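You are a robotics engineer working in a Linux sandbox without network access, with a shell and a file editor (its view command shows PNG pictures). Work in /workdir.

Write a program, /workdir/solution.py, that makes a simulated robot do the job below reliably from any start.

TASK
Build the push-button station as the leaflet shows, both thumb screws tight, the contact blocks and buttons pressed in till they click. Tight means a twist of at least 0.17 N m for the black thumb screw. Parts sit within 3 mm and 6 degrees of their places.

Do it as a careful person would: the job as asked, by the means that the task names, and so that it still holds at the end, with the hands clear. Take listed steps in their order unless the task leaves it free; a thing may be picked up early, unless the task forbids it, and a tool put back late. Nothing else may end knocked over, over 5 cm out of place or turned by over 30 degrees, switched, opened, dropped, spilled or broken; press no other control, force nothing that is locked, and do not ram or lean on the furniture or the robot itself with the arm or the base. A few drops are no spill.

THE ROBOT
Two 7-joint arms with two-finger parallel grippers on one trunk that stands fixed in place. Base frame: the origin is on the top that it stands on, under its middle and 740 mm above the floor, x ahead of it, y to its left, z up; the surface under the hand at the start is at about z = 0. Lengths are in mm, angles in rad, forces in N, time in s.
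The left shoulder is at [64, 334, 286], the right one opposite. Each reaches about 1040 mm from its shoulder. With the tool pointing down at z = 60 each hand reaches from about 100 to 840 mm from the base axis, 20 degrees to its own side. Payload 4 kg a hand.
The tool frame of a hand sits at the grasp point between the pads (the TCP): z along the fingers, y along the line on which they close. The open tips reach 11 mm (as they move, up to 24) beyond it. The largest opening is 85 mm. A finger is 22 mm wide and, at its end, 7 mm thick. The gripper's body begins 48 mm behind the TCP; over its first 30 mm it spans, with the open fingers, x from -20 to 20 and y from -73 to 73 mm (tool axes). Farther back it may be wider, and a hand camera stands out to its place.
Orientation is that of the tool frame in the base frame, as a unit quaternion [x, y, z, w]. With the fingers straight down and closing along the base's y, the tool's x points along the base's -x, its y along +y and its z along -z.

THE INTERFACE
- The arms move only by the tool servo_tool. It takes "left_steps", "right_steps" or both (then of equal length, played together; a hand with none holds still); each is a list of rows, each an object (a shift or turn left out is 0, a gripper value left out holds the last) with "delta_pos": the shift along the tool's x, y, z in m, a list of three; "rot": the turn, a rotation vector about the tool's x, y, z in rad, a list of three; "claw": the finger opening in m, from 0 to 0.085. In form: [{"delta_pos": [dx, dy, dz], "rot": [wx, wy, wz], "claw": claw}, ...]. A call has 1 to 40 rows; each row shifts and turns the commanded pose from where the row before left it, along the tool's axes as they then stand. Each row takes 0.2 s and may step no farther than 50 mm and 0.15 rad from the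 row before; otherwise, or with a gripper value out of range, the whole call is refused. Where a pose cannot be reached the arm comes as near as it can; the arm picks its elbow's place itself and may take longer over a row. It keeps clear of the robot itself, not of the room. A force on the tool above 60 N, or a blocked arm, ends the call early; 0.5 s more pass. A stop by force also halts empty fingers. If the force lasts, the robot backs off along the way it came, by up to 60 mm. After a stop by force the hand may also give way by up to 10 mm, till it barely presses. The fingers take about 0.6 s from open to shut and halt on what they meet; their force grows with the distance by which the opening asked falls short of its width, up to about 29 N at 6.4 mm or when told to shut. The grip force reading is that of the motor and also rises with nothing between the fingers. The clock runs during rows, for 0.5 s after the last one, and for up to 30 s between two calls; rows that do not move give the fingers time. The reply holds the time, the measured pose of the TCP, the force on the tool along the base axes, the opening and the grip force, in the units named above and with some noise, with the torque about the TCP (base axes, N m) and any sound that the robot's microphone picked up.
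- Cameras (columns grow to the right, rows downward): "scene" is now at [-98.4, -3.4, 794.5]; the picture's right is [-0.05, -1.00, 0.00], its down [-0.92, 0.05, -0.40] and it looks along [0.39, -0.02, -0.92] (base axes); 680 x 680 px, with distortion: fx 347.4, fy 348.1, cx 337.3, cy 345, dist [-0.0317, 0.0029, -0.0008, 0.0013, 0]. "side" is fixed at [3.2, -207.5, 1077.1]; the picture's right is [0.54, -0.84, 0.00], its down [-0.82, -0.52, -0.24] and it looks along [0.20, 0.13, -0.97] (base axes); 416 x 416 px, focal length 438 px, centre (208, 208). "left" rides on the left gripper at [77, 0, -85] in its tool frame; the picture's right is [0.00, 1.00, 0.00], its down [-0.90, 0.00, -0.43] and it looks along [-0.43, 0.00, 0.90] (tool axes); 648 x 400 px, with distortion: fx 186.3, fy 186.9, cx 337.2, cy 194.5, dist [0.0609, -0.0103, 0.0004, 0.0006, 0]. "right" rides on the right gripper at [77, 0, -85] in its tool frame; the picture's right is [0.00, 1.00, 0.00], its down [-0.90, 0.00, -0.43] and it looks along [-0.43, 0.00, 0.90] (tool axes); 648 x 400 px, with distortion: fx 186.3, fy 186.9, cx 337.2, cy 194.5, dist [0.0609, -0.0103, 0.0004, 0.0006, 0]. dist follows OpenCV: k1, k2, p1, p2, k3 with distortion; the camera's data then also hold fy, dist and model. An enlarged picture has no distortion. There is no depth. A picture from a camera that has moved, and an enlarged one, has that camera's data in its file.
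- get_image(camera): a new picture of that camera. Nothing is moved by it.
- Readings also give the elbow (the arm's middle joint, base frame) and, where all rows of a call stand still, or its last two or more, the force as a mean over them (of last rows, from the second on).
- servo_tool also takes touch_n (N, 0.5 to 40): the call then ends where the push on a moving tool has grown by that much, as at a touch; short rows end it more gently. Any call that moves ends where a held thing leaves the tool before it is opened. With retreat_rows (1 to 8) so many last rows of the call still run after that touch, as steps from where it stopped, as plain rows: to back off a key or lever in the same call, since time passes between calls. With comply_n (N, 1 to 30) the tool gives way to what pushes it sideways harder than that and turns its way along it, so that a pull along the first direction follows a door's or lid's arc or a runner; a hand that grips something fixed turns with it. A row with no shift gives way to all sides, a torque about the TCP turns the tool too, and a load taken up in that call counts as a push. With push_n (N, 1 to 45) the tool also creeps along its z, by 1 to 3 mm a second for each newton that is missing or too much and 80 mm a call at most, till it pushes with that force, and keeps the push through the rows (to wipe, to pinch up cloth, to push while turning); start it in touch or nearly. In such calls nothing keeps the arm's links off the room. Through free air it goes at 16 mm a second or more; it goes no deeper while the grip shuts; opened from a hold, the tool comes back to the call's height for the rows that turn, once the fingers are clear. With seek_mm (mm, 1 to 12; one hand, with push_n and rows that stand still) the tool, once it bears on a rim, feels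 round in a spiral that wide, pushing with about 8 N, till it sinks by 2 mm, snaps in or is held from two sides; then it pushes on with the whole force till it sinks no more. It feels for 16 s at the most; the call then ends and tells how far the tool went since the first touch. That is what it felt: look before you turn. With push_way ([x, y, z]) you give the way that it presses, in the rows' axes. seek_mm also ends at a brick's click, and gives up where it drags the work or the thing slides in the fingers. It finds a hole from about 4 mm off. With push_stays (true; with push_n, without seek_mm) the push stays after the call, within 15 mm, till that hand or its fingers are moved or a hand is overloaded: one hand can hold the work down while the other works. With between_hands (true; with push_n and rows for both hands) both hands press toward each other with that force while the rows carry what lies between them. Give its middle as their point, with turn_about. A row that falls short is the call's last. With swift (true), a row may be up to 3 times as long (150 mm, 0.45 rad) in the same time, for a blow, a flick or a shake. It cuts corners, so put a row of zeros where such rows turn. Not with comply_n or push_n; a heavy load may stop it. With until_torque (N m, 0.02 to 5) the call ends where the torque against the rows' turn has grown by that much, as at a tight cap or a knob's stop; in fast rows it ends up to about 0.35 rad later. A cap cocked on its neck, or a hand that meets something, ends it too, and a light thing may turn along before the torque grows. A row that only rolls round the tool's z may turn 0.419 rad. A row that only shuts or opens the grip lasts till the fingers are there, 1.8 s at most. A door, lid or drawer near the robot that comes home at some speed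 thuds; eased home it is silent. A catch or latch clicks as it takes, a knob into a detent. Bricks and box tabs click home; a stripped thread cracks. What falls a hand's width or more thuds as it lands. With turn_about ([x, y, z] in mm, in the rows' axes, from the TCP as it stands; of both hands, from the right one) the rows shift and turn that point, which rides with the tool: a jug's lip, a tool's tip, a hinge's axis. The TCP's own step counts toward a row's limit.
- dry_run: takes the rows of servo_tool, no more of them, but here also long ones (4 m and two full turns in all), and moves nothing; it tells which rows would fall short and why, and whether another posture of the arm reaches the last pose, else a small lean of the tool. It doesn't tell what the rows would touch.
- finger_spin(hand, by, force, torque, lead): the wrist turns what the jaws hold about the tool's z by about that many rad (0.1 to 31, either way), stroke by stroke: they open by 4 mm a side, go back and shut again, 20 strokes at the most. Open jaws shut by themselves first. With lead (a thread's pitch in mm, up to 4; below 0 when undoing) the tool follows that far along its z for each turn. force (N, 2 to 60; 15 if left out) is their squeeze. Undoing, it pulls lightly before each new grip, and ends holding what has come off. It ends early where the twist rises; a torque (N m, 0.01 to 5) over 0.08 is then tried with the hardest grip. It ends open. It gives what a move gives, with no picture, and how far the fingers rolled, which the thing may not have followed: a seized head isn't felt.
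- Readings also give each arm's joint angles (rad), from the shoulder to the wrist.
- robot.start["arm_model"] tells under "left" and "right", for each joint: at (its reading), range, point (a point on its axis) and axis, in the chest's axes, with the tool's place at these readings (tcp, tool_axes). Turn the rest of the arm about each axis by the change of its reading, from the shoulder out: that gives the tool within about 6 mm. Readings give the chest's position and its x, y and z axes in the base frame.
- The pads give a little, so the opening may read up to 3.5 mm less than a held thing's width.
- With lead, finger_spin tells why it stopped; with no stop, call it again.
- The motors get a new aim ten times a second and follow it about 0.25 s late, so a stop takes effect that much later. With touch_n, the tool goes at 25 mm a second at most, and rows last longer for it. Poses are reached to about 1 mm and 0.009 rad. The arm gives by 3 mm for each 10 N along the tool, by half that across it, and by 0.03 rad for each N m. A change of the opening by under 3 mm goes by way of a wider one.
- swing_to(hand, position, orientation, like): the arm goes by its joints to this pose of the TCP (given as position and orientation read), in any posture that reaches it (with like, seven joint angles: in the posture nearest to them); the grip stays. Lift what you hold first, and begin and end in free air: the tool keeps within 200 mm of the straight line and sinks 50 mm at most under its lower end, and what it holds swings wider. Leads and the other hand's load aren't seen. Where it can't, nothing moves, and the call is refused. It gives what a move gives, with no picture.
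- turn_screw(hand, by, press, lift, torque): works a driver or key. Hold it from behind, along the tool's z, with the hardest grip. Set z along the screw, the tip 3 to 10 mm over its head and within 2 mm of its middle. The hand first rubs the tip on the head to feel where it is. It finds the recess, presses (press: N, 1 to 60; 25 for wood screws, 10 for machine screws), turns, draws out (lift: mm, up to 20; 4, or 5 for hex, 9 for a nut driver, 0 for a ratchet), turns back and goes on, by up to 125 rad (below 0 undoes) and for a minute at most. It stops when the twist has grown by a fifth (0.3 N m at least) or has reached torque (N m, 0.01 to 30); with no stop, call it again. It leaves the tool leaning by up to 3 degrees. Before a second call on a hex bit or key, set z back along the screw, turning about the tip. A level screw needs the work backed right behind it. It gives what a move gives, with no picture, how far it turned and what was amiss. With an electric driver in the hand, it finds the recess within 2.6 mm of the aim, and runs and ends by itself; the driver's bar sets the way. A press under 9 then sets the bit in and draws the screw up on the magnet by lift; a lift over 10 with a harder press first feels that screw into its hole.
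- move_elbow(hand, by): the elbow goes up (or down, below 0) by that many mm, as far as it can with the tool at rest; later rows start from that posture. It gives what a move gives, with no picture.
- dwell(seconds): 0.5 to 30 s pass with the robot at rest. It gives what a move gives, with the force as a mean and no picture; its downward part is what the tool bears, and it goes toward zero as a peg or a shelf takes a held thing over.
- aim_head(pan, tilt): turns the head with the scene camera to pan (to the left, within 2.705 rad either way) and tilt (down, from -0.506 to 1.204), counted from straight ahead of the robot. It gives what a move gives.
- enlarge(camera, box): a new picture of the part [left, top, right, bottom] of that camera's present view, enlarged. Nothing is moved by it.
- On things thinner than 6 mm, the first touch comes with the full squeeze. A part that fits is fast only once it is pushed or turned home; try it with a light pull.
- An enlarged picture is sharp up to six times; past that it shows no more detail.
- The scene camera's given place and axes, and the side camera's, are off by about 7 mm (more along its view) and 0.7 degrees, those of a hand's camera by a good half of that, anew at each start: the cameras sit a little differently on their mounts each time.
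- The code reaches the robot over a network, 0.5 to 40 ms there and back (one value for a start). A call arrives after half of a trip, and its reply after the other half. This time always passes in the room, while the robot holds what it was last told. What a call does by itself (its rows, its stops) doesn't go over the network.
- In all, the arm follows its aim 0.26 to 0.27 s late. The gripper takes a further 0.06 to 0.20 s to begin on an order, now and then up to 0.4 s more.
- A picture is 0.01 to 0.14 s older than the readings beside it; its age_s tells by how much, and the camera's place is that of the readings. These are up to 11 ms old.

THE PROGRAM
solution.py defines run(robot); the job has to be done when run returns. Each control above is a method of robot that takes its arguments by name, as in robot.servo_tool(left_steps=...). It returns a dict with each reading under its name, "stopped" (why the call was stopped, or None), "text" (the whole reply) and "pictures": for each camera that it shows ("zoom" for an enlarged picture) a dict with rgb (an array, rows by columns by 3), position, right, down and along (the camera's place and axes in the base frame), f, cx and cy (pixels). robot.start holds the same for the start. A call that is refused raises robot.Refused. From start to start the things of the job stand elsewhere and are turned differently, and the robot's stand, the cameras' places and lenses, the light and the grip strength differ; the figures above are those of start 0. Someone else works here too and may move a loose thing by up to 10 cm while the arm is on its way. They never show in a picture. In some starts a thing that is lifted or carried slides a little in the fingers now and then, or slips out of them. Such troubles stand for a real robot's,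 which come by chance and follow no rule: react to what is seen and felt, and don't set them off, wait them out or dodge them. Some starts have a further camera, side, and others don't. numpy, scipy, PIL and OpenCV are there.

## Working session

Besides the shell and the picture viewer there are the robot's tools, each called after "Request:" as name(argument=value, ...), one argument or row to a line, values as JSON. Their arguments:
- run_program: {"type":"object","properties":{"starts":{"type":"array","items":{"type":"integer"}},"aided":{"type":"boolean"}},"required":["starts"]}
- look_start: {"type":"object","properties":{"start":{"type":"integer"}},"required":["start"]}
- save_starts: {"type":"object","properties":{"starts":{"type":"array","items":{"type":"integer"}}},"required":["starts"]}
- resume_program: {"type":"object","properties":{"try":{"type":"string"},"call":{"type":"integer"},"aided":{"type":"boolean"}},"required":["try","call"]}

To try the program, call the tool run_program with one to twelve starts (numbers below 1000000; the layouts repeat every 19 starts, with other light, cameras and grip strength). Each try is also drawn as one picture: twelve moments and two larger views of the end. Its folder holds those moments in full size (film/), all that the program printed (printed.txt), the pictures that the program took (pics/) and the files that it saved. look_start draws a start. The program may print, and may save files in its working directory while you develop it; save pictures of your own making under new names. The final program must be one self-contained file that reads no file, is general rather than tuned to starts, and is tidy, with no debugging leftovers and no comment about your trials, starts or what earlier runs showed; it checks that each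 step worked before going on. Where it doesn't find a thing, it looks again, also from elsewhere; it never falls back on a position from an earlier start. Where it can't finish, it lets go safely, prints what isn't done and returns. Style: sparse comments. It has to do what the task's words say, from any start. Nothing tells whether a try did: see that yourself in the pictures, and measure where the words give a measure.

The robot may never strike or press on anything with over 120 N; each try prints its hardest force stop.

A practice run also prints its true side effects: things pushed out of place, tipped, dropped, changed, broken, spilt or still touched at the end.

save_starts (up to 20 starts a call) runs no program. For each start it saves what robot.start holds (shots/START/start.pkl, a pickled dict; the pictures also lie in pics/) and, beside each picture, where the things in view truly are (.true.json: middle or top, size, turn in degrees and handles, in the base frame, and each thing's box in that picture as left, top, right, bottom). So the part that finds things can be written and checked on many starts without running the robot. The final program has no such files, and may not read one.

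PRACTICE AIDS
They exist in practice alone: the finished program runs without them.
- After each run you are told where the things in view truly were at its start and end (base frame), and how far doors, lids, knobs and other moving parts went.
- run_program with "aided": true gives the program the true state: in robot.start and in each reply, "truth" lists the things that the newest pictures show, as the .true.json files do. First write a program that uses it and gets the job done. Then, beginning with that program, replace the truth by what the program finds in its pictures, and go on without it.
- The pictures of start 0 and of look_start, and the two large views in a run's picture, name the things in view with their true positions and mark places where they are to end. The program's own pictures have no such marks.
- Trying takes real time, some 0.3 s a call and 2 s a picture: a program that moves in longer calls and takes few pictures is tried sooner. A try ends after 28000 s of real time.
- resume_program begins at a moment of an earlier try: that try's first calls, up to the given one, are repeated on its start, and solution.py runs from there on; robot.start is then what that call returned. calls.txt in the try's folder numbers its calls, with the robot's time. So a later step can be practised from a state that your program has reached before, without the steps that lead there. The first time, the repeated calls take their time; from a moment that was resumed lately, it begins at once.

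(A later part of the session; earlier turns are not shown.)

```bash
cd /workdir; cat src/40_arm.py
```

```text
# ---------------------------------------------------------------- arms

class Trouble(Exception):
    pass


def tip_length(width):
    return np.sqrt(57.15 ** 2 - (width / 2 - 5.5) ** 2) - 32.8


@cache
def hand_boxes(width):
    """Low and high corners of the boxes that make up a hand; the first four are its fingers."""
    half, tip = width / 2, tip_length(width)
    side = [(11, half, half + 7.5, tip - 38, tip), (9, half + 7.5, half + 15, tip - 42, tip - 6),
            (15, half - 1, half + 35, tip - 62, tip - 39), (20, 0, max(half + 35, 66), -100, min(tip - 60, -48))]
    boxes = [([-x, min(s * a, s * b), low], [x, max(s * a, s * b), high]) for x, a, b, low, high in side for s in (-1, 1)]
    boxes += [([-38, -38, -150], [38, 38, -100]), ([-57, -18, -122], [-31, 18, -83]), ([38, -14, -128], [101, 14, -82])]
    return np.array(boxes, float)


CORNERS = np.array(list(product((0, 1), repeat=3)))
SIDES = np.array([[1, 0], [0, -1], [-1, 0], [0, 1]])


def box_distances(boxes, points):
    out = np.abs(points[:, None] - boxes.mean(1)) - (boxes[:, 1] - boxes[:, 0]) / 2
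    return np.linalg.norm(np.maximum(out, 0), axis=2) + np.minimum(out.max(2), 0)


class Chain:
    """An arm's kinematics, from the robot's own model."""

    def __init__(self, start, hand):
        model, chest = start["arm_model"][hand], pose(start["chest position"], np.transpose(start["chest axes"]))
        self.limits = np.array(model["range"])
        self.points = apply(chest, model["point"] + [model["tcp"]])
        self.axes = unit(np.array(model["axis"]) @ chest[:3, :3].T)
        self.tool = chest[:3, :3] @ np.transpose(model["tool_axes"])
        self.points, self.axes, tool = self.forward(-np.array(model["at"]))
        self.tool = tool[:3, :3]

    def forward(self, joints):
        turns = Rotation.from_rotvec(self.axes * np.asarray(joints)[:, None]).as_matrix()
        R, points, axes = np.eye(3), [self.points[0]], []
        for i in range(7):
            axes.append(R @ self.axes[i])
            R = R @ turns[i]
            points.append(points[-1] + R @ (self.points[i + 1] - self.points[i]))
        return np.array(points), np.array(axes), pose(points[7], R @ self.tool)

    def solve(self, T, swivel=0.0, near=None):
        """Joint angles for this pose with the third one given, or None."""
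        if near is None:
            upper, lower, hand = (np.linalg.norm(self.points[a] - self.points[a + 2]) for a in (1, 3, 5))
            wrist = T[:3, 3] - hand * T[:3, 2] - self.points[1]
            span = np.linalg.norm(wrist)
            bend = np.arccos(np.clip((span ** 2 - upper ** 2 - lower ** 2) / (2 * upper * lower), -1, 1))
            if not 0.25 < bend < self.limits[3, 1] + 0.03:
                return None
            side, ahead = lower * np.sin(bend) * np.sin(swivel), lower * np.sin(bend) * np.cos(swivel)
            flat = np.sqrt(max(wrist[0] ** 2 + wrist[1] ** 2 - side ** 2, 1))
            heading = np.arctan2(wrist[1], wrist[0]) - np.arctan2(side * self.axes[2, 2], flat)
            pitch = np.arctan2(flat, wrist[2]) - np.arctan2(ahead, upper + lower * np.cos(bend))
            joints = np.array([heading * self.axes[0, 2], pitch, swivel, bend, 0, 0, 0])
            M = self.tool @ self.forward(joints)[2][:3, :3].T @ T[:3, :3] @ self.tool.T
            joints[4:] = (np.arctan2(M[1, 2], M[0, 2]) * self.axes[4, 2], np.arccos(np.clip(M[2, 2], -1, 1)),
                          np.arctan2(M[2, 1], -M[2, 0]) * self.axes[6, 2])
        else:
            joints = np.array(near, float)
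        free = [0, 1, 3, 4, 5, 6]
        for _ in range(15):
            points, axes, tool = self.forward(joints)
            error = np.r_[T[:3, 3] - points[7], 300 * rotvec(T @ inv(tool))]
            if np.abs(error).max() < 0.5:
                if near is None:
                    joints = (joints + np.pi) % (2 * np.pi) - np.pi
                return joints if self.slack(joints).min() > 0.04 else None
            J = np.c_[np.cross(axes, points[7] - points[:7]), 300 * axes].T[:, free]
            joints[free] += np.clip(np.linalg.solve(J.T @ J + 30 * np.eye(6), J.T @ error), -0.4, 0.4)
        return None

    def slack(self, joints):
        return np.minimum(joints - self.limits[:, 0], self.limits[:, 1] - joints)

    def strain(self, joints):
        """How awkward a posture is: near its limits the arm shifts its elbow by itself."""
        return np.maximum(0, np.array([0.6, 0.5, 0.5, 0.15, 0.6, 0.25, 0.9]) - self.slack(joints)) @ [2, 2, 2, 8, 2, 4, 2] \
            + 0.6 * abs(joints[2]) + 3 * max(0, 0.3 - abs(joints[5]))

    def balls(self, joints):
        """Centres and radii of balls that cover the arm from above its shoulder to its wrist."""
        p, _, tool = self.forward(joints)
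        centres = np.r_[np.linspace(p[1], p[3], 10)[2:], np.linspace(p[3], p[5], 8)[1:], np.linspace(p[5], p[6], 4)[1:]]
        return centres, np.r_[np.full(17, 52.0), 68.0], tool


def robot_points(chains):
    """Points on the trunk and on the columns that carry the shoulders."""
    rings = [lifted(circle(57), z) for z in range(0, 50, 6)]
    rings += [lifted(walk(rectangle(210, 56, -27), 4)[0], z) for z in range(72, 112, 6)]
    rings += [lifted(circle(26, -10 - 0.15 * (z - 100), sides=16), z) for z in range(100, 800, 12)]
    rings += [np.array([-80, 0, 810]) + 75 * sphere_points(150)]
    columns = {hand: np.concatenate([lifted(circle(48 if z < 170 else 56, *chain.points[0, :2]), z) for z in range(0, 340, 7)])
               for hand, chain in chains.items()}
    return np.concatenate(rings), columns


class Room:
    """What the arms must keep clear of."""

    def __init__(self, chains):
        self.things, self.chains = [], chains
        self.table = np.c_[SIDES, [3000] * 4]
        self.trunk, self.columns = robot_points(chains)

    def cloud(self, without=()):
        points = [apply(thing.T, thing.shape.hull) for thing in self.things if thing not in without]
        return cKDTree(np.concatenate(points + [self.trunk, *self.columns.values()]), balanced_tree=False)

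    def on_table(self, points, sides=4):
        """How far inside the table's far, right, near and left edges the points lie."""
        return (self.table[:sides, 2] - points[:, :2] @ self.table[:sides, :2].T).min(1)

    def off_walls(self, points):
        return self.on_table(points, 2)

    def hand_room(self, cloud, T, width, reach=30.0):
        """Free space round the fingers and round the rest of the hand, up to the reach."""
        boxes = hand_boxes(round(width))
        corners = apply(T, boxes[:, CORNERS, [0, 1, 2]].reshape(-1, 3))
        gaps = np.minimum(corners[:, 2], self.off_walls(corners) - 15).reshape(-1, 8).min(1)
        close = cloud.query_ball_point(apply(T, [10, 0, -65]), 122 + reach, return_sorted=False)
        points = apply(inv(T), cloud.data[close])
        for i, (low, high) in enumerate(boxes):
            inside = points[((points > low - reach) & (points < high + reach)).all(1)]
            if len(inside):
                gaps[i] = min(gaps[i], box_distances(boxes[i:i + 1], inside).min())
        return min(gaps[:4].min(), reach), min(gaps[4:].min(), reach)

    def arm_room(self, cloud, hand, joints, other_joints):
        centres, radii, tool = self.chains[hand].balls(joints)
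        gaps = [(cloud.query(centres[2:], distance_upper_bound=140)[0] - radii[2:]).min(),
                (np.minimum(self.off_walls(centres) - 20, centres[:, 2]) - radii).min()]
        others, other_radii, other_tool = self.chains[other(hand)].balls(other_joints)
        centres, others = (np.r_[c, apply(T, [[10, 0, -70]])] for c, T in ((centres, tool), (others, other_tool)))
        spans = np.linalg.norm(centres[:, None] - others, axis=2) - np.r_[radii, 105][:, None] - np.r_[other_radii, 105]
        return min(*gaps, spans.min())


def other(hand):
    return HANDS[hand == "left"]


class Body:
    """The robot's moves, with the commanded poses and the last readings."""

    def __init__(self, robot):
        self.robot, self.reply = robot, robot.start
        self.chains = {hand: Chain(robot.start, hand) for hand in HANDS}
        self.room = Room(self.chains)
        self.aim = {hand: self.tool(hand) for hand in HANDS}
        self.load = dict.fromkeys(HANDS)
        self.sounds = ""

    def tool(self, hand):
        return pose(self.reply[f"{hand}_position"], Rotation.from_quat(self.reply[f"{hand}_orientation"]).as_matrix())

    def joints(self, hand):
        return np.array(self.reply[f"{hand}_joint angles"])

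    def width(self, hand):
        return self.reply[f"{hand}_width"]

    def force(self, hand):
        return np.array(self.reply.get(f"{hand}_mean force") or self.reply[f"{hand}_ft_force"])

    def solids(self, without=None):
        """Convex solids, each as points on it, that cover the robot, leaving out one arm."""
        solids = [self.room.trunk[self.room.trunk[:, 2] < 112], self.room.trunk[abs(self.room.trunk[:, 2] - 350) < 250]]
        for hand in HANDS:
            points, _, tool = self.chains[hand].forward(self.joints(hand))
            solids.append(self.room.columns[hand][::5])
            if hand != without:
                solids += [np.r_[a + 58 * SIGHTS[::3], b + 58 * SIGHTS[::3]] for a, b in zip(points[:6], points[1:7])]
                solids.append(apply(tool, hand_boxes(round(self.width(hand)))[:, CORNERS, [0, 1, 2]].reshape(-1, 3)))
        return solids

    def note(self, reply):
        self.reply = reply
        self.sounds += " ".join(line for line in reply["text"].splitlines() if "sound" in line or "heard" in line)
        return reply["stopped"]

    def servo(self, hand, rows, **options):
        return self.note(self.robot.servo_tool(**{f"{hand}_steps": rows}, **options))

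    def rest(self, hand, rows=1):
        self.servo(hand, [{}] * rows)

    def open(self, hand, width):
        self.servo(hand, [{"claw": float(np.clip(width, 0, 85)) / 1000}] * 2)

    def glide(self, hand, T, step=30.0, touch=None):
        """Go straight to T. With touch, say whether something stopped the hand; else a stop is trouble."""
        start = self.aim[hand]
        length, angle = apart(start, T)
        count = int(np.ceil(max(length / step, angle / min(0.12, step / 150), 1)))
        way = [between(start, T, i / count) for i in range(count + 1)]
        rows = [{"delta_pos": (d[:3, 3] / 1000).tolist(), "rot": rotvec(d).tolist()}
                for d in (inv(a) @ b for a, b in zip(way, way[1:]))] + ([] if touch else [{}])
        for i in range(0, len(rows), 40):
            stopped = self.servo(hand, rows[i:i + 40], **({"touch_n": touch} if touch else {}))
            if stopped:
                self.aim[hand] = self.tool(hand)
                if touch and "row's line" in stopped:
                    done = (self.tool(hand) - start)[:3, 3] @ (T - start)[:3, 3] / max(length, 1e-6) ** 2
                    self.aim[hand] = between(start, T, np.clip(done, 0, 1))
                    return True
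                raise Trouble(f"the {hand} hand was stopped: {stopped}")
        self.aim[hand] = T
        if apart(self.tool(hand), T)[0] > 12:
            self.aim[hand] = self.tool(hand)
            raise Trouble(f"the {hand} hand fell short")
        return False

    def posture(self, cloud, hand, poses, margin=12.0):
        """The easiest posture in which the arm passes through these poses: (strain, joints at each) or None."""
        chain, best = self.chains[hand], None
        for swivel in (0.0, 0.45, -0.45, 0.9, -0.9):
            if best and best[0] < 0.6 * abs(swivel) + 0.2:
                break
            found = []
            for T in poses:
                joints = chain.solve(T, swivel, found[-1] if found else None)
                if joints is None or self.room.arm_room(cloud, hand, joints, self.parked(other(hand))) < margin:
                    break
                found.append(joints)
            else:
                strain = max(map(chain.strain, found))
                if not best or strain < best[0]:
                    best = strain, found
        return best

    def parked(self, hand):
        heading = 0.5 if hand == "left" else 0.0
        return np.array([heading * self.chains[hand].axes[0, 2], -0.3, 0, 1.3, 0, 1.3, 0])

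    def way_room(self, cloud, hand, start, end):
        """The least free space on the way between two postures, not counting its very ends."""
        count, least = int(np.abs(end - start).max() / 0.06) + 3, np.inf
        for part in np.linspace(0, 1, count)[1:-1]:
            joints = start + part * (end - start)
            tool = self.chains[hand].forward(joints)[2]
            gaps = [*self.room.hand_room(cloud, tool, self.width(hand)),
                    self.room.arm_room(cloud, hand, joints, self.joints(other(hand))) + 10]
            if self.load[hand]:
                thing, grip = self.load[hand]
                points = apply(tool @ grip, thing.shape.hull[::7])
                gaps += [cloud.query(points, distance_upper_bound=40)[0].min(), points[:, 2].min()]
            least = min(least, *gaps)
            if least < 0:
                break
        return least

    def swing(self, hand, joints, T=None, splits=3):
        chain, start = self.chains[hand], self.joints(hand)
        T = chain.forward(joints)[2] if T is None else T
        try:
            stopped = self.note(self.robot.swing_to(hand=hand, position=T[:3, 3].tolist(), like=joints.tolist(),
                                                    orientation=Rotation.from_matrix(T[:3, :3]).as_quat().tolist()))
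        except self.robot.Refused as refusal:
            if not splits:
                raise Trouble(f"the {hand} arm can't get there: {refusal}")
            self.swing(hand, (start + joints) / 2, splits=splits - 1)
            return self.swing(hand, joints, T, splits - 1)
        self.aim[hand] = self.tool(hand) if stopped else T
        if stopped:
            raise Trouble(f"the {hand} arm was stopped: {stopped}")

    def travel(self, hand, joints, T=None):
        """Swing to a posture, by way of higher ones where the direct way is tight."""
        chain, start = self.chains[hand], self.joints(hand)
        cloud = self.room.cloud([self.load[hand][0]] if self.load[hand] else ())

        def above(joints, rise):
            tool = chain.forward(joints)[2]
            found = chain.solve(shift(z=rise) @ tool, near=joints)
            return joints if found is None else found

        def tucked(joints, heading):
            return np.array([heading, -0.1, 0, 2.0, 0, 1.2, joints[6]])

        routes = [[], [above((start + joints) / 2, 80)], [above(start, 90), above(joints, 90)],
                  [above(start, 200), above(joints, 200)],
                  [above(start, 90), tucked(start, start[0]), tucked(joints, joints[0]), above(joints, 90)],
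                  [above(start, 90), self.parked(hand), above(joints, 90)]]
        best = None
        for route in routes:
            stops = [start, *route, joints]
            room = min(self.way_room(cloud, hand, a, b) for a, b in zip(stops, stops[1:]))
            if not best or room > best[0] + 2:
                best = room, route
            if room > 22:
                break
        if best[0] < 3:
            raise Trouble(f"no free way for the {hand} arm")
        for stop in best[1]:
            if np.abs(stop - self.joints(hand)).max() > 0.05:
                self.swing(hand, stop)
        self.swing(hand, joints, T)

    def park(self, hand):
        if np.abs(self.joints(hand) - self.parked(hand)).max() > 0.3:
            self.travel(hand, self.parked(hand))

    def bring(self, hand, joints, T):
        self.park(other(hand))
        self.travel(hand, joints, T)
```

```bash
cd /workdir; cat src/45_eyes.py; cat dev/lib.py; cat dev/truth.py
```

```text
# ---------------------------------------------------------------- looking

PARTS = {"green block": 2, "red block": 1, "cover": 1, "screw": 2,
         **{f"{colour} {sort}": 1 for colour in COLOURS for sort in ("plate", "button")}}
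SHOWN_AS = {"pale": ["cover"], **{colour: [kind for kind in PARTS if kind.startswith(colour)] for colour in COLOURS},
            "dark": ["screw", "green button", "blue button", "green block", "red block"]}


def around(spot, radius):
    return spot + radius * np.r_[np.eye(3), -np.eye(3)] * [1, 1, 0.5]


def blobs(view, mask, height, least):
    """The patches of a mask that cover at least so many square millimetres, largest first: (spot, mask)."""
    mask = cv2.morphologyEx(mask.astype(np.uint8), cv2.MORPH_OPEN, np.ones((3, 3), np.uint8))
    count, labels, stats, centres = cv2.connectedComponentsWithStats(mask)
    spots = view.ground(centres, height)
    areas = [stats[i, cv2.CC_STAT_AREA] * view.grain(spots[i]) ** 2 if i else 0 for i in range(count)]
    return [(spots[i], labels == i) for i in np.argsort(areas)[::-1][:6] if areas[i] >= least]


class Eyes:
    """Finds things and keeps the room's list of them true."""

    def __init__(self, body):
        self.body, self.room, pictures = body, body.room, body.robot.start["pictures"]
        self.head = camera_pose(pictures["scene"])
        self.cameras = {name: Camera(pictures[name], self.base(name)) for name in ("scene", *HANDS)}
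        self.calibrated = set()

    def base(self, name):
        return self.head if name == "scene" else self.body.tool(name)

    def all(self, kind):
        return [thing for thing in self.room.things if kind in (thing.kind, thing.sort)]

    def missing(self):
        return [kind for kind, count in PARTS.items() if len(self.all(kind)) < count]

    def view(self, name, points, margin=0.0, wide=False):
        """An enlarged picture of these points."""
        camera = self.cameras[name]
        local = apply(inv(self.base(name) @ camera.mount), points)
        depth = np.maximum(local[:, 2:], 30)
        pixels, pad = local[:, :2] / depth * camera.f + camera.centre, margin / depth * camera.f
        low, high = np.clip((pixels - pad).min(0), 0, camera.size), np.clip((pixels + pad).max(0), 0, camera.size)
        half = np.minimum(max(((high - low) / camera.size).max(), 1 / 6), 1) * camera.size / 2
        centre = np.clip((low + high) / 2, half, camera.size - half)
        box = np.round(np.r_[centre - half, centre + half]).astype(int).tolist()
        picture = self.body.robot.enlarge(camera=name, box=box)["pictures"]["zoom"]
        if name == "scene":
            self.head = camera_pose(picture)
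        blind = self.body.solids(name) if wide or name == "scene" else ()
        return View(picture, camera, self.base(name), None if name == "scene" else self.body.width(name), blind)

    def near(self, thing, reach=60.0):
        """The things that may hide some of this one."""
        return [other for other in self.room.things if other is not thing and other.sort not in ("board", "leaflet")
                and np.linalg.norm(other.middle - thing.middle) < other.shape.radius + thing.shape.radius + reach]

    def off_table(self, view):
        rows, columns = np.mgrid[:view.size[1]:4, :view.size[0]:4]
        outside = self.room.on_table(view.ground(np.stack([columns, rows], -1), 0)) < 5
        return cv2.resize(np.uint8(outside.reshape(rows.shape)), tuple(view.size), interpolation=cv2.INTER_NEAREST) > 0

    def furnish(self):
        """Find the table's edges, the leaflet, the box and the two boards."""
        view = self.view("scene", lifted(rectangle(900, 1700, 350), 0))
        paints, found = paint_maps(view.rgb, view.camera.table), []
        top = [np.argwhere(mask)[::3, ::-1] for _, mask in blobs(view, paints["table"] > 0.7, 0, 20000)]
        if not top:
            raise Trouble("the table can't be seen")
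        top = view.ground(np.concatenate(top), 0)[:, :2]
        normals = SIDES @ turn(z=np.radians((cv2.minAreaRect(np.float32(top))[2] + 45) % 90 - 45))[:2, :2].T
        self.room.table = np.c_[normals, np.percentile(top @ normals.T, 99.7, axis=0)]

        starts = [shift(x, y) @ turn(z=yaw - np.pi / 2) @ LEAFLET_LEAN
                  for x, y, yaw in product(range(320, 640, 20), range(-400, 401, 25), np.linspace(-0.45, 0.45, 7))]
        found.append(self.settle(view, "leaflet", starts, 4.0))
        free = ~view.silhouette([found[0].corners]) & ~self.off_table(view)
        for spot, _ in blobs(view, (paints["yellow"] > 0.5) & free, 30, 2000)[:1]:
            starts = [shift(spot[0] + x, spot[1] + y) @ turn(z=yaw)
                      for x, y, yaw in product((-15, 0, 15), (-15, 0, 15), np.arange(72) * np.pi / 36)]
            found.append(self.settle(self.view("scene", around(spot, 140)), "box", starts, 1.2))
            free &= ~view.silhouette([found[-1].corners])
        if len(found) < 2 or found[1].support < 0.5:
            raise Trouble("the box can't be seen")
        pairs = []
        for spot, _ in blobs(view, (paints["wood"] > 0.5) & free, BOARD_TOP, 7000)[:2]:
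            starts = [shift(spot[0] + x, spot[1] + y) @ turn(z=yaw)
                      for x, y, yaw in product(range(-50, 51, 25), range(-50, 51, 25), np.arange(48) * np.pi / 24)]
            close = self.view("scene", around(spot, 210))
            pairs.append([self.settle(close, kind, starts, 2.0) for kind in ("contact board", "button board")])
        found += [max(pair, key=lambda match: match.score) for pair in pairs]
        self.room.things = [thing for thing in self.room.things if thing.sort in RESTS] + found

    def settle(self, view, kind, starts, grain):
        """Find a large thing that stands flat on the table."""
        clues = Clues(view, starts[len(starts) // 2][:3, 3], grain)
        poses = search(clues, kind, starts, [6 * grain, 6 * grain, 0], [0, 0, 0.08], keep=2)
        if kind != "leaflet":
            poses += [poses[0] @ turn(z=yaw) for yaw in ((np.pi,) if kind == "box" else (np.pi / 2, np.pi, -np.pi / 2))]
        return max((Match(clues, kind, T, (6, 6, 1e-3, 1e-4, 1e-4, 0.05)) for T in poses), key=lambda match: match.score)

    def scan(self, name, spot, radius):
        """Look over a stretch of the table: drop the loose parts that have gone from it, add those that are new."""
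        view = self.view(name, around(spot, radius), wide=True)
        paints, robot = paint_maps(view.rgb, view.camera.table), view.silhouette(view.robot)
        bare, seen = np.maximum(paints["table"], paints["wood"]) * (paints["dark"] < 0.5), []
        for thing in [thing for thing in self.room.things if thing.sort in RESTS and not thing.fitted and not thing.held]:
            mask = view.silhouette([(thing.corners + thing.middle) / 2])
            if view.inside(view.pixels(thing.middle), 10) and mask.any() and not robot[mask].any():
                if bare[mask].mean() > 0.85:
                    self.room.things.remove(thing)
                else:
                    seen.append(thing)
        closed = robot | self.off_table(view)
        for paint, kinds in SHOWN_AS.items():
            while True:
                known = [thing.middle + (thing.corners - thing.middle) * (1 + 6 / thing.shape.radius)
                         for thing in self.room.things if thing.sort != "board" and (thing.sort != "box" or paint not in COLOURS)]
                mask = (paints[paint] > 0.5) & ~closed & ~view.silhouette(known)
                news = blobs(view, mask, 25, {"pale": 2000, "dark": 200}.get(paint, 110))
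                if not news or not (set(kinds) & set(self.missing()) or paint != "dark"):
                    break
                spot, mask = news[0]
                closed |= mask
                self.adopt(name, spot, kinds, seen)

    def adopt(self, name, spot, kinds, seen):
        """Take a closer look at something new, and list it if it is a part."""
        others = [thing for thing in self.room.things
                  if thing.sort in RESTS and np.linalg.norm(thing.middle - spot) < thing.shape.radius + 110]
        view = self.view(name, around(spot, 150 if "cover" in kinds else 50), wide=True)
        box = self.all("box")[0]
        over_box = (np.abs(apply(inv(box.T), spot))[:2] < [120, 60]).all()
        for match in recognise(view, kinds, spot, (0, 68 if over_box else BOARD_TOP), others):
            unseen = [thing for thing in self.all(match.kind) if thing not in seen and not thing.fitted and not thing.held]
            if match.support < 0.5 or match.score < 200:
                continue
            if match.kind not in self.missing():
                if not unseen or match.support < 0.7 or match.colour < 400:
                    continue
                self.room.things.remove(min(unseen, key=lambda thing: np.linalg.norm(thing.middle - match.middle)))
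            self.room.things.append(match)
            seen.append(match)
            return


import glob,pickle,sys,time,os
os.environ.setdefault('OPENBLAS_NUM_THREADS','1')
for _f in sorted(glob.glob('/workdir/src/*.py'))+['/workdir/dev/truth.py']:
    exec(compile(open(_f).read(),_f,'exec'))
np.set_printoptions(precision=2,suppress=True,linewidth=170)
DATA=sorted(glob.glob('/workdir/runs/009*')+glob.glob('/workdir/runs/014*'))
def load(run):
    d=pickle.load(open(run+'/data.pkl','rb'))
    for l in d['log']: l['pic']['rgb']=cv2.imdecode(l['pic']['rgb'],1)
    if 'start' in d and 'truth' in d['start']: d['things']=true_things(d['start']['truth'])
    return d
def montage(out,ims,cols,scale=1,labels=None):
    ims=[cv2.resize(np.ascontiguousarray(i[...,::-1]),None,fx=scale,fy=scale,interpolation=cv2.INTER_AREA if scale<=1 else cv2.INTER_CUBIC) for i in ims]
    H=max(i.shape[0] for i in ims);W=max(i.shape[1] for i in ims);o=[]
    for k,i in enumerate(ims):
        c=np.zeros((H,W,3),np.uint8);c[:i.shape[0],:i.shape[1]]=i
        if labels: cv2.putText(c,str(labels[k]),(3,12),0,0.4,(0,255,255),1)
        o.append(c)
    while len(o)%cols:o.append(np.zeros((H,W,3),np.uint8))
    cv2.imwrite(out,np.vstack([np.hstack(o[i:i+cols]) for i in range(0,len(o),cols)]))
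MOUNT0=pose([77,0,-84.5],np.transpose([[0,1,0],[-np.cos(.445),0,-np.sin(.445)],[-np.sin(.445),0,np.cos(.445)]]))
def views_of(d):
    cams={}
    for l in d['log']:
        c=l['cam'];p=l['pic']
        base=camera_pose(p) if c=='scene' else l['tool']
        if c not in cams:
            cams[c]=Camera(p,base)
            if c!='scene': cams[c].mount=MOUNT0.copy()
        l['view']=View(p,cams[c],base,l['width'])
    return cams
def overlay(view,items,scale=1,crop=None):
    im=cv2.resize(view.rgb,None,fx=scale,fy=scale,interpolation=cv2.INTER_CUBIC)
    for shape,T,*o in items:
        m=Marks(view,shape,T,1,o[0] if o else ()); s=m.support(inv(view.T)@T)
        for p,k in zip(m.pixels,s): cv2.circle(im,tuple(np.round(((p+.5)*scale-.5)*16).astype(int)),14,(255,255,0) if k else (255,0,255),-1,cv2.LINE_AA,4)
    if crop is not None:
        u=view.pixels(apply(items[0][1],items[0][0].middle))*scale; w,h=crop
        x=int(np.clip(u[0]-w/2,0,max(im.shape[1]-w,0)));y=int(np.clip(u[1]-h/2,0,max(im.shape[0]-h,0)));im=im[y:y+h,x:x+w]
    return im
def calibrated(r):
    d=load(r);cams=views_of(d);cal=pickle.load(open('/workdir/dev/cal.pkl','rb'))
    for h in HANDS: cams[h].mount=cal[r,h][1]
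    d['cams']=cams;d['box']=cal[r,'left'][0];return d

def fix_scene(d):
    box=[t for t in d['things'] if t.kind=='box'][0];box.T=d['box']
    v=[l['view'] for l in d['log'] if l['cam']=='scene' and l['tag']==d['things'].index(box)][0];best=None
    c=Clues(v,box.middle,1.2);T=search(c,'box',[shift(x,y,0)@box.T for x in(-15,0,15) for y in(-15,0,15)],[8,8,0],[0,0,.03])[0]
    A,s=refine([v],box.shape,T,(8,8,10,.01,.01,.02),blur=2);v.camera.mount=inv(v.base)@box.T@inv(A)@v.base
    for c in d['cams']:
        d['cams'][c].table=table_tone(tones([l['view'] for l in d['log'] if l['cam']==c and l['tag']==d['things'].index(box)][0].rgb),np.array([-.3,-.17,4.8]),.05)
    return s

NAMES={'station box':'box','station cover':'cover','black thumb screw':'screw','button station leaflet':'leaflet','contact board':'contact board','button board':'button board'}
def kind_of(n):
    if n in NAMES: return NAMES[n]
    w=n.split(); return w[0]+' '+w[-1]
def true_things(truth):
    out=[]
    for t in truth:
        k=kind_of(t['name']); T=shift(*t['centre'])@turn(z=np.radians(t['yaw']))
        if k=='leaflet': T=T@shift(0,-96.5,-132)@LEAFLET_LEAN
        else: T=T@shift(z=-t['size'][2]/2)
        th=Thing(k,T); th.true_tilt=t['tilt']; th.true_centre=np.array(t['centre']); out.append(th)
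    return out
```

```bash
cd /workdir; cat dev/man1.py; echo ------; cat dev/sur1.py; echo -----; cat dev/collect.py; echo ----; cat dev/cal2.py; echo; cat dev/truths.py; ls shots; ls v | head -80
```

```text
import pickle
def run(robot):
    b=Body(robot); log=[]
    things=b.room.things=true_things(robot.start['truth']); b.room.far=690; b.room.right=-700
    box=[t for t in things if t.kind=='box'][0]
    def shot(cam,box,tag):
        p=robot.enlarge(camera=cam,box=[int(round(v)) for v in box])['pictures']['zoom']
        p['rgb']=cv2.imencode('.png',p['rgb'])[1]
        log.append(dict(cam=cam,tag=tag,pic=p,tool=b.tool(cam),aim=b.aim[cam],width=b.width(cam)))
    def say(h,tag):
        L=inv(box.T)@b.tool(h)
        txt=[l for l in b.reply['text'].splitlines() if not l.startswith(('left','right','time','chest','head','truth','scene','side'))]
        print(tag,'pos',np.round(L[:3,3],1),'F',np.round(b.force(h),1),'w',b.width(h),'|',' / '.join(txt)[:(30 if tag=='touch' else 400)])
    for h in HANDS: b.glide(h,shift(-40,0,100)@b.aim[h])
    for h in HANDS: b.swing(h,b.parked(h))
    def transfer(t,goal,tip,width,yaws,off=(0,0),clear=25,opening=20):
        opts=[]
        cloud=b.room.cloud([t])
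        for h in HANDS:
            for a in yaws:
                G=shift(*off,tip+tip_length(width))@turn(z=a)@DOWN
                for g in goal:
                    P=t.T@G;Q=g@G
                    r=b.room.hand_room(cloud,P,width+opening)
                    if r[0]<0.5 or r[1]<3: continue
                    p=b.posture(cloud,h,[shift(z=80)@P,P],5);q=b.posture(cloud,h,[shift(z=80)@Q,Q],5)
                    if p and q: opts.append((p[0]+q[0]-.02*min(r),h,G,g,p[1][0],q[1][0]))
        _,h,G,g,p,q=min(opts,key=lambda o:o[0])
        b.bring(h,p,shift(z=80)@t.T@G); b.open(h,width+opening); b.glide(h,t.T@G); b.open(h,0); say(h,'gripped '+t.kind)
        b.glide(h,shift(z=80)@t.T@G); b.load[h]=(t,inv(G)); shot(h,[337-97,222-60,337+97,222+60],'held '+t.kind)
        b.travel(h,q,shift(z=80)@g@G); b.glide(h,shift(z=clear)@g@G); shot(h,[337-97,222-60,337+97,222+60],'over '+t.kind);say(h,'over')
        print('  goal z',(g@G)[2,3].round(1))
        return h,g,G
    def push(h,n,rows=5,**k):
        b.servo(h,[{}]*rows,push_n=n,**k); say(h,f'push {n}')
    def leave(h,t,g,G,w):
        b.servo(h,[{}]*7,push_n=1) if t.sort!='screw' else 0; b.open(h,w); say(h,'opened'); b.aim[h]=b.tool(h); b.glide(h,shift(z=70)@b.aim[h]); b.load[h]=None; t.T=g
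        shot(h,[337-100,215-62,337+100,215+62],'left '+t.kind)
    def get(k): return [t for t in things if t.kind==k and not t.fitted][0]
    try:
        for k,x in (('green block',-48),('red block',0),('green block',48)):
            t=get(k);S=box.T@shift(x,SEAT_Y,8)
            h,g,G=transfer(t,[S,S@turn(z=np.pi)],17,22,(np.pi/2,-np.pi/2),clear=15)
            b.glide(h,shift(z=-3)@g@G,touch=4); say(h,'touch')
            for n in (10,20): push(h,n)
            leave(h,t,g,G,26); t.fitted=True
        t=get('cover');S=box.T@shift(z=BOX_TOP-COVER_LIP)
        h,g,G=transfer(t,[S],4,58,(0,np.pi),clear=15,opening=16)
        b.glide(h,shift(z=-3)@g@G,touch=4); say(h,'touch')
        for n in (5,10): push(h,n)
        leave(h,t,g,G,75); t.fitted=True
        for x in (-87,87):
            t=get('screw');S=box.T@shift(x,0,BOX_TOP+6-SHANK)
            h,g,G=transfer(t,[S@turn(z=a) for a in np.arange(4)*np.pi/2],21,22.6,np.arange(8)*np.pi/4,clear=22)
            b.glide(h,shift(z=-3)@g@G,touch=3); say(h,'touch')
            push(h,5)
            for i in range(3):
                b.note(robot.finger_spin(hand=h,by=12.,force=20.,torque=0.25,lead=1.0)); say(h,'spin')
                pass
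            leave(h,t,g,G,40); t.fitted=True
        for c,x in zip(COLOURS,SEATS):
            t=get(c+' plate');S=box.T@shift(x,SEAT_Y-PLATE_HOLE,BOX_TOP+6)
            h,g,G=transfer(t,[S],4.8,12,(0,np.pi),off=(0,17.5),clear=10,opening=14)
            b.glide(h,shift(z=-3)@g@G,touch=3); say(h,'touch')
            push(h,5)
            leave(h,t,g,G,22); t.fitted=True
        for c,x in (('green',-48),('blue',48),('red',0)):
            t=get(c+' button');S=box.T@shift(x,SEAT_Y,BOX_TOP+10-STEM)
            h,g,G=transfer(t,[S@turn(z=a) for a in (0,np.pi)],22 if c!='red' else 38,30 if c!='red' else 35,np.arange(4)*np.pi/2,clear=26,opening=14)
            b.glide(h,shift(z=-3)@g@G,touch=3); say(h,'touch')
            for n in (5,10,15,22): push(h,n)
            leave(h,t,g,G,38 if c!='red' else 44); t.fitted=True
    except Exception as e:
        import traceback; traceback.print_exc(); print('ERR',e)
    pickle.dump(dict(log=log),open('data.pkl','wb'))
------
exec(open('/workdir/dev/lib.py').read())
import types
ims=[];lab=[]
for r in DATA[int(sys.argv[1])::int(sys.argv[2])]:
    d=calibrated(r);st=d['start']
    for h in HANDS: st[h+'_joint angles']=[.5*Chain(st,h).axes[0,2]*(h=='left'),-.3,0,1.3,0,1.3,0]
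    sc=[l for l in d['log'] if l['cam']=='scene'];P0=sc[0]['pic']
    for h in HANDS: st['pictures'][h]['rgb']=[l for l in d['log'] if l['cam']==h][0]['pic']['rgb']
    st['pictures']['scene']['rgb']=P0['rgb']
    def enlarge(camera,box):
        c=st['pictures']['scene'];k=680/(box[2]-box[0]);f=c['f']*k;cx=(c['cx']-box[0])*k;cy=(c['cy']-box[1])*k;out=None
        for l in sorted(sc,key=lambda l:l['pic']['f']):
            p=l['pic'];q=p['f']/f;A=np.array([[q,0,p['cx']-cx*q],[0,q,p['cy']-cy*q]]);src=p['rgb'] if q<1.3 else cv2.GaussianBlur(p['rgb'],(0,0),q*.4)
            w=cv2.warpAffine(src,A,(680,680),flags=cv2.INTER_CUBIC|cv2.WARP_INVERSE_MAP,borderMode=cv2.BORDER_REPLICATE)
            m=cv2.warpAffine(np.ones(p['rgb'].shape[:2],np.uint8),A,(680,680),flags=cv2.INTER_NEAREST|cv2.WARP_INVERSE_MAP)>0
            if out is None: out=w
            else: out[m]=w[m]
        n[0]+=1
        return {'pictures':{'zoom':dict(P0,rgb=out,f=f,cx=cx,cy=cy)}}
    n=[0];robot=types.SimpleNamespace(start=st,enlarge=enlarge);b=Body(robot);e=Eyes(b);t0=time.time()
    e.furnish();box=e.all('box')[0];d0=(box.T-d['box'])[:2,3],apart(box.T,d['box'])[1]*57.3;fix_scene(d);e.cameras['scene'].mount=d['cams']['scene'].mount
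    t1=time.time();e.furnish()
    for y in(0,330,-330): e.scan('scene',np.array([320,y,0.]),300)
    print(r[-3:],'table',b.room.table[:,2].round(),b.room.table[0,1].round(2),'box',d0,'t',round(t1-t0,1),round(time.time()-t1,1),'pics',n,'missing',e.missing())
    txt=''
    for t in b.room.things:
        c=[u for u in d['things'] if u.kind==t.kind];u=min(c,key=lambda u:np.linalg.norm(u.true_centre-t.middle));err=(t.middle-u.true_centre)[:2]
        ye=0 if t.shape.symmetry==0 or 30<u.true_tilt and t.sort!='leaflet' else ((yaw_of(t.T)-yaw_of(u.T))*57.3+180/t.shape.symmetry)%(360/t.shape.symmetry)-180/t.shape.symmetry
        if np.linalg.norm(err)>4 or abs(ye)>3 or t.support<.6 or t.sort in('board','leaflet'): txt+=f" [{t.kind} {err.round()} y{ye:.0f} s{t.support:.2f}]"
    print('   ',txt)
    v=e.view('scene',lifted(rectangle(700,1300,350),0));im=overlay(v,[(t.shape,t.T) for t in b.room.things if t.sort in('board','leaflet')],1.2);ims.append(im[60:640]);lab.append(r[-3:])
montage(f'v/r{sys.argv[1]}.png',ims,2,1,lab)
-----

import pickle
def run(robot):
    b=Body(robot); log=[]
    b.room.things=true_things(robot.start['truth']); b.room.far=690; b.room.right=[t for t in b.room.things if t.kind=='button board'][0].T[1,3]-380
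    def shot(cam,box,tag):
        p=robot.enlarge(camera=cam,box=[int(round(v)) for v in box])['pictures']['zoom']
        p['rgb']=cv2.imencode('.png',p['rgb'])[1]
        log.append(dict(cam=cam,tag=tag,pic=p,tool=None if cam=='scene' else b.tool(cam),aim=None if cam=='scene' else b.aim[cam],width=None if cam=='scene' else b.width(cam),joints=None if cam=='scene' else b.joints(cam)))
    def px(c,P):
        d=P-c['position'];z=d@c['along'];return np.array([c['f']*(d@c['right'])/z+c['cx'],c['f']*(d@c['down'])/z+c['cy']]),z
    def hshot(h,P,rad,tag):
        T=b.tool(h);c=dict(position=apply(T,[77,0,-84.5]),right=T[:3,1],down=T[:3,:3]@[-.902,0,-.431],along=T[:3,:3]@[-.431,0,.902],f=187,cx=337.2,cy=194.5)
        u,z=px(c,P);r=max(33,187*rad/z)
        shot(h,[max(0,u[0]-r*1.62),max(0,u[1]-r),min(648,u[0]+r*1.62),min(400,u[1]+r)],tag)
    for h in HANDS:
        b.glide(h,shift(-40,0,100)@b.aim[h])
    for h in HANDS: b.swing(h,b.parked(h))
    sc=robot.start['pictures']['scene']
    shot('scene',[0,0,680,680],'all')
    for y in (330,0,-330):
        u,z=px(sc,np.array([320,y,0.]));r=sc['f']*300/z
        shot('scene',[u[0]-r,u[1]-r,u[0]+r,u[1]+r],'tile')
    things=b.room.things
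    for i,t in enumerate(things):
        if t.sort in('leaflet','board') or t.kind in('red plate','blue plate'): continue
        u,z=px(sc,t.middle);r=max(56,sc['f']*(t.shape.radius+20)/z)
        shot('scene',[u[0]-r,u[1]-r,u[0]+r,u[1]+r],i)
    cloud=b.room.cloud(); rng=np.random.default_rng(1)
    box=[t for t in things if t.kind=='box'][0]
    jobs=[]; skip=COLOURS[int(box.T[0,3])%3]+' plate'
    for h in HANDS:
        for a,ahead,hh in ((np.pi/2,0,175),(-np.pi/2,0,175),(0.,10,220),(np.pi,10,220)):
            T=box.T@turn(z=a)@shift(77-ahead,0,50+hh-85)@DOWN
            p=b.posture(cloud,h,[T])
            if p and min(b.room.hand_room(cloud,T,85))>15: jobs.append((h,p[1],[T],box,90))
    for t in things:
        if t.sort in('leaflet','board','box') or (t.sort=='plate' and t.kind!=skip): continue
        opts=[]
        for h in HANDS:
            for a in np.arange(8)*np.pi/4+rng.uniform(0,1):
                H=shift(*t.middle)@turn(z=a)@shift(z=110)@DOWN
                for s in(-1,1,.3):
                    Ts=[H@shift(-60,s*80,0),H] if t.sort!='cover' else [H@shift(-60,s*70,-30),H@shift(-30,-s*40,-30)]
                    if s==1 and a>np.pi and t.sort!='cover': Ts=[H@shift(-90,0,0),H]
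                    if min(min(b.room.hand_room(cloud,T,85)) for T in Ts)<20: continue
                    p=b.posture(cloud,h,Ts)
                    if p: opts.append((p[0]+rng.uniform(0,.3)+np.linalg.norm(b.chains[h].points[1]-t.middle)/1000,h,p[1],Ts)); break
        if not opts: print('no view',t.kind); continue
        o=min(opts,key=lambda o:o[0]); jobs.append((o[1],o[2],o[3],t,t.shape.radius*(1.7 if t.sort!='cover' else .9)))
    for h,sg in zip(HANDS,(1,-1)):
        opts=[]
        for a in np.arange(8)*np.pi/4:
            T=shift(290,sg*420,230)@turn(z=a)@DOWN
            p=b.posture(cloud,h,[T])
            if p and min(b.room.hand_room(cloud,T,85))>20: opts.append((p[0]-2*(T[:3,0]@[1,0,0]),p[1],T))
        if opts: o=min(opts,key=lambda o:o[0]); jobs.append((h,o[1],[o[2]],None,0))
    jobs.sort(key=lambda j:j[0])
    for h,qs,Ts,t,rad in jobs:
        try:
            b.bring(h,qs[0],Ts[0]); b.rest(h)
            if t is None: shot(h,[0,0,648,400],'wide'); shot(h,[160,40,500,250],'wide'); continue
            hshot(h,t.middle+[0,0,25*(t.sort=='box')],rad,things.index(t))
            for T in Ts[1:]:
                b.glide(h,T); hshot(h,t.middle,rad,things.index(t))
            d=np.abs(b.joints(h)-qs[-1]).max()
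            if d>.25: print('posture off',t.kind,h,b.joints(h),np.round(qs[-1],2))
        except Trouble as e: print('trouble',t and t.kind,h,e)
    start={k:v for k,v in robot.start.items() if k!='pictures'}
    start['pictures']={k:{a:x for a,x in v.items() if a!='rgb'} for k,v in robot.start['pictures'].items()}
    pickle.dump(dict(start=start,log=log),open('data.pkl','wb'))
    print('done',len(log),b.reply['time'])
----
exec(open('/workdir/dev/lib.py').read())
from scipy.optimize import least_squares
def rough(view,shape,T):
    best=None
    for dx,dy,dz in product((-4,4),(-4,4),(-6,6)):
        A,s=refine([view],shape,shift(dx,dy,dz)@T,(8,8,8,.02,.02,.02),blur=3)
        if best is None or s[0]>best[0]: best=s[0],A
        if s[0]>.93: break
    return refine([view],shape,best[1],(8,8,8,.05,.05,.05))
out={}
for r in DATA:
    d=load(r);cams=views_of(d);box=[t for t in d['things'] if t.kind=='box'][0]
    chains={h:Chain(d['start'],h) for h in HANDS}
    for h in HANDS:
        L=[l for l in d['log'] if l['tag']==d['things'].index(box) and l['cam']==h]
        rel=[];sup=[]
        for l in L:
            T,s=rough(l['view'],box.shape,box.T);rel.append(inv(l['view'].T)@T);sup.append(s[0])
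        pts=box.shape.creases[::9,:3]
        txt=f"{r[-3:]} {h:5} n={len(L)} sup {min(sup):.2f}"
        for name,src in (('tcp',[l['tool'] for l in L]),('cam',[camera_pose(l['pic'])@inv(MOUNT0) for l in L]),('fk',[chains[h].forward(l['joints'])[2] for l in L])):
            def res(x):
                B=box.T@shift(x[0],x[1],0)@turn(z=x[2]);M=MOUNT0@twist(x[3:]);o=[]
                for S,R in zip(src,rel):
                    a=apply(inv(S@M)@B,pts);b=apply(R,pts);o.append(((a[:,:2]/a[:,2:]-b[:,:2]/b[:,2:])*b[:,2:]).ravel())
                return np.concatenate(o+[[x[2]*1e4]])
            s=least_squares(res,np.zeros(9))
            txt+=f" | {name} rms {np.sqrt((s.fun**2).mean()):.3f} box {s.x[:2]} {s.x[2]*57.3:.2f}"
            if name=='tcp': txt+=f" M {s.x[3:6].round(1)} {(s.x[6:]*1000).round(0)}"; out[r,h]=(box.T@shift(*s.x[:2],0)@turn(z=s.x[2]),MOUNT0@twist(s.x[3:]))
        print(txt)
pickle.dump(out,open('/workdir/dev/cal.pkl','wb'))

import json,glob
T={}
for s in range(19):
    things={}
    best=[]
    for f in glob.glob(f'shots/{s}/pics/*.true.json'):
        for t in json.load(open(f))['things']:
            things[(t['name'],tuple(t['centre']))]=t
    T[s]=list(things.values())
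names=sorted({t['name'] for s in T for t in T[s]})
for n in names:
    print(n)
    for s in T:
        print('  ',s,[(t['centre'],t['yaw'],t['tilt'],t['foot_top_z'],t['size']) for t in T[s] if t['name']==n])
0
1
10
100
1003
1004
1005
101
102
11
12
123456
13
14
15
16
17
18
19
2
20
21
29
3
34
35
4
47
5
5006
5007
5008
56
6
7
77777
8
9
999999
a.png
b.png
mont0.png
mont1.png
r0.png
r1.png
```

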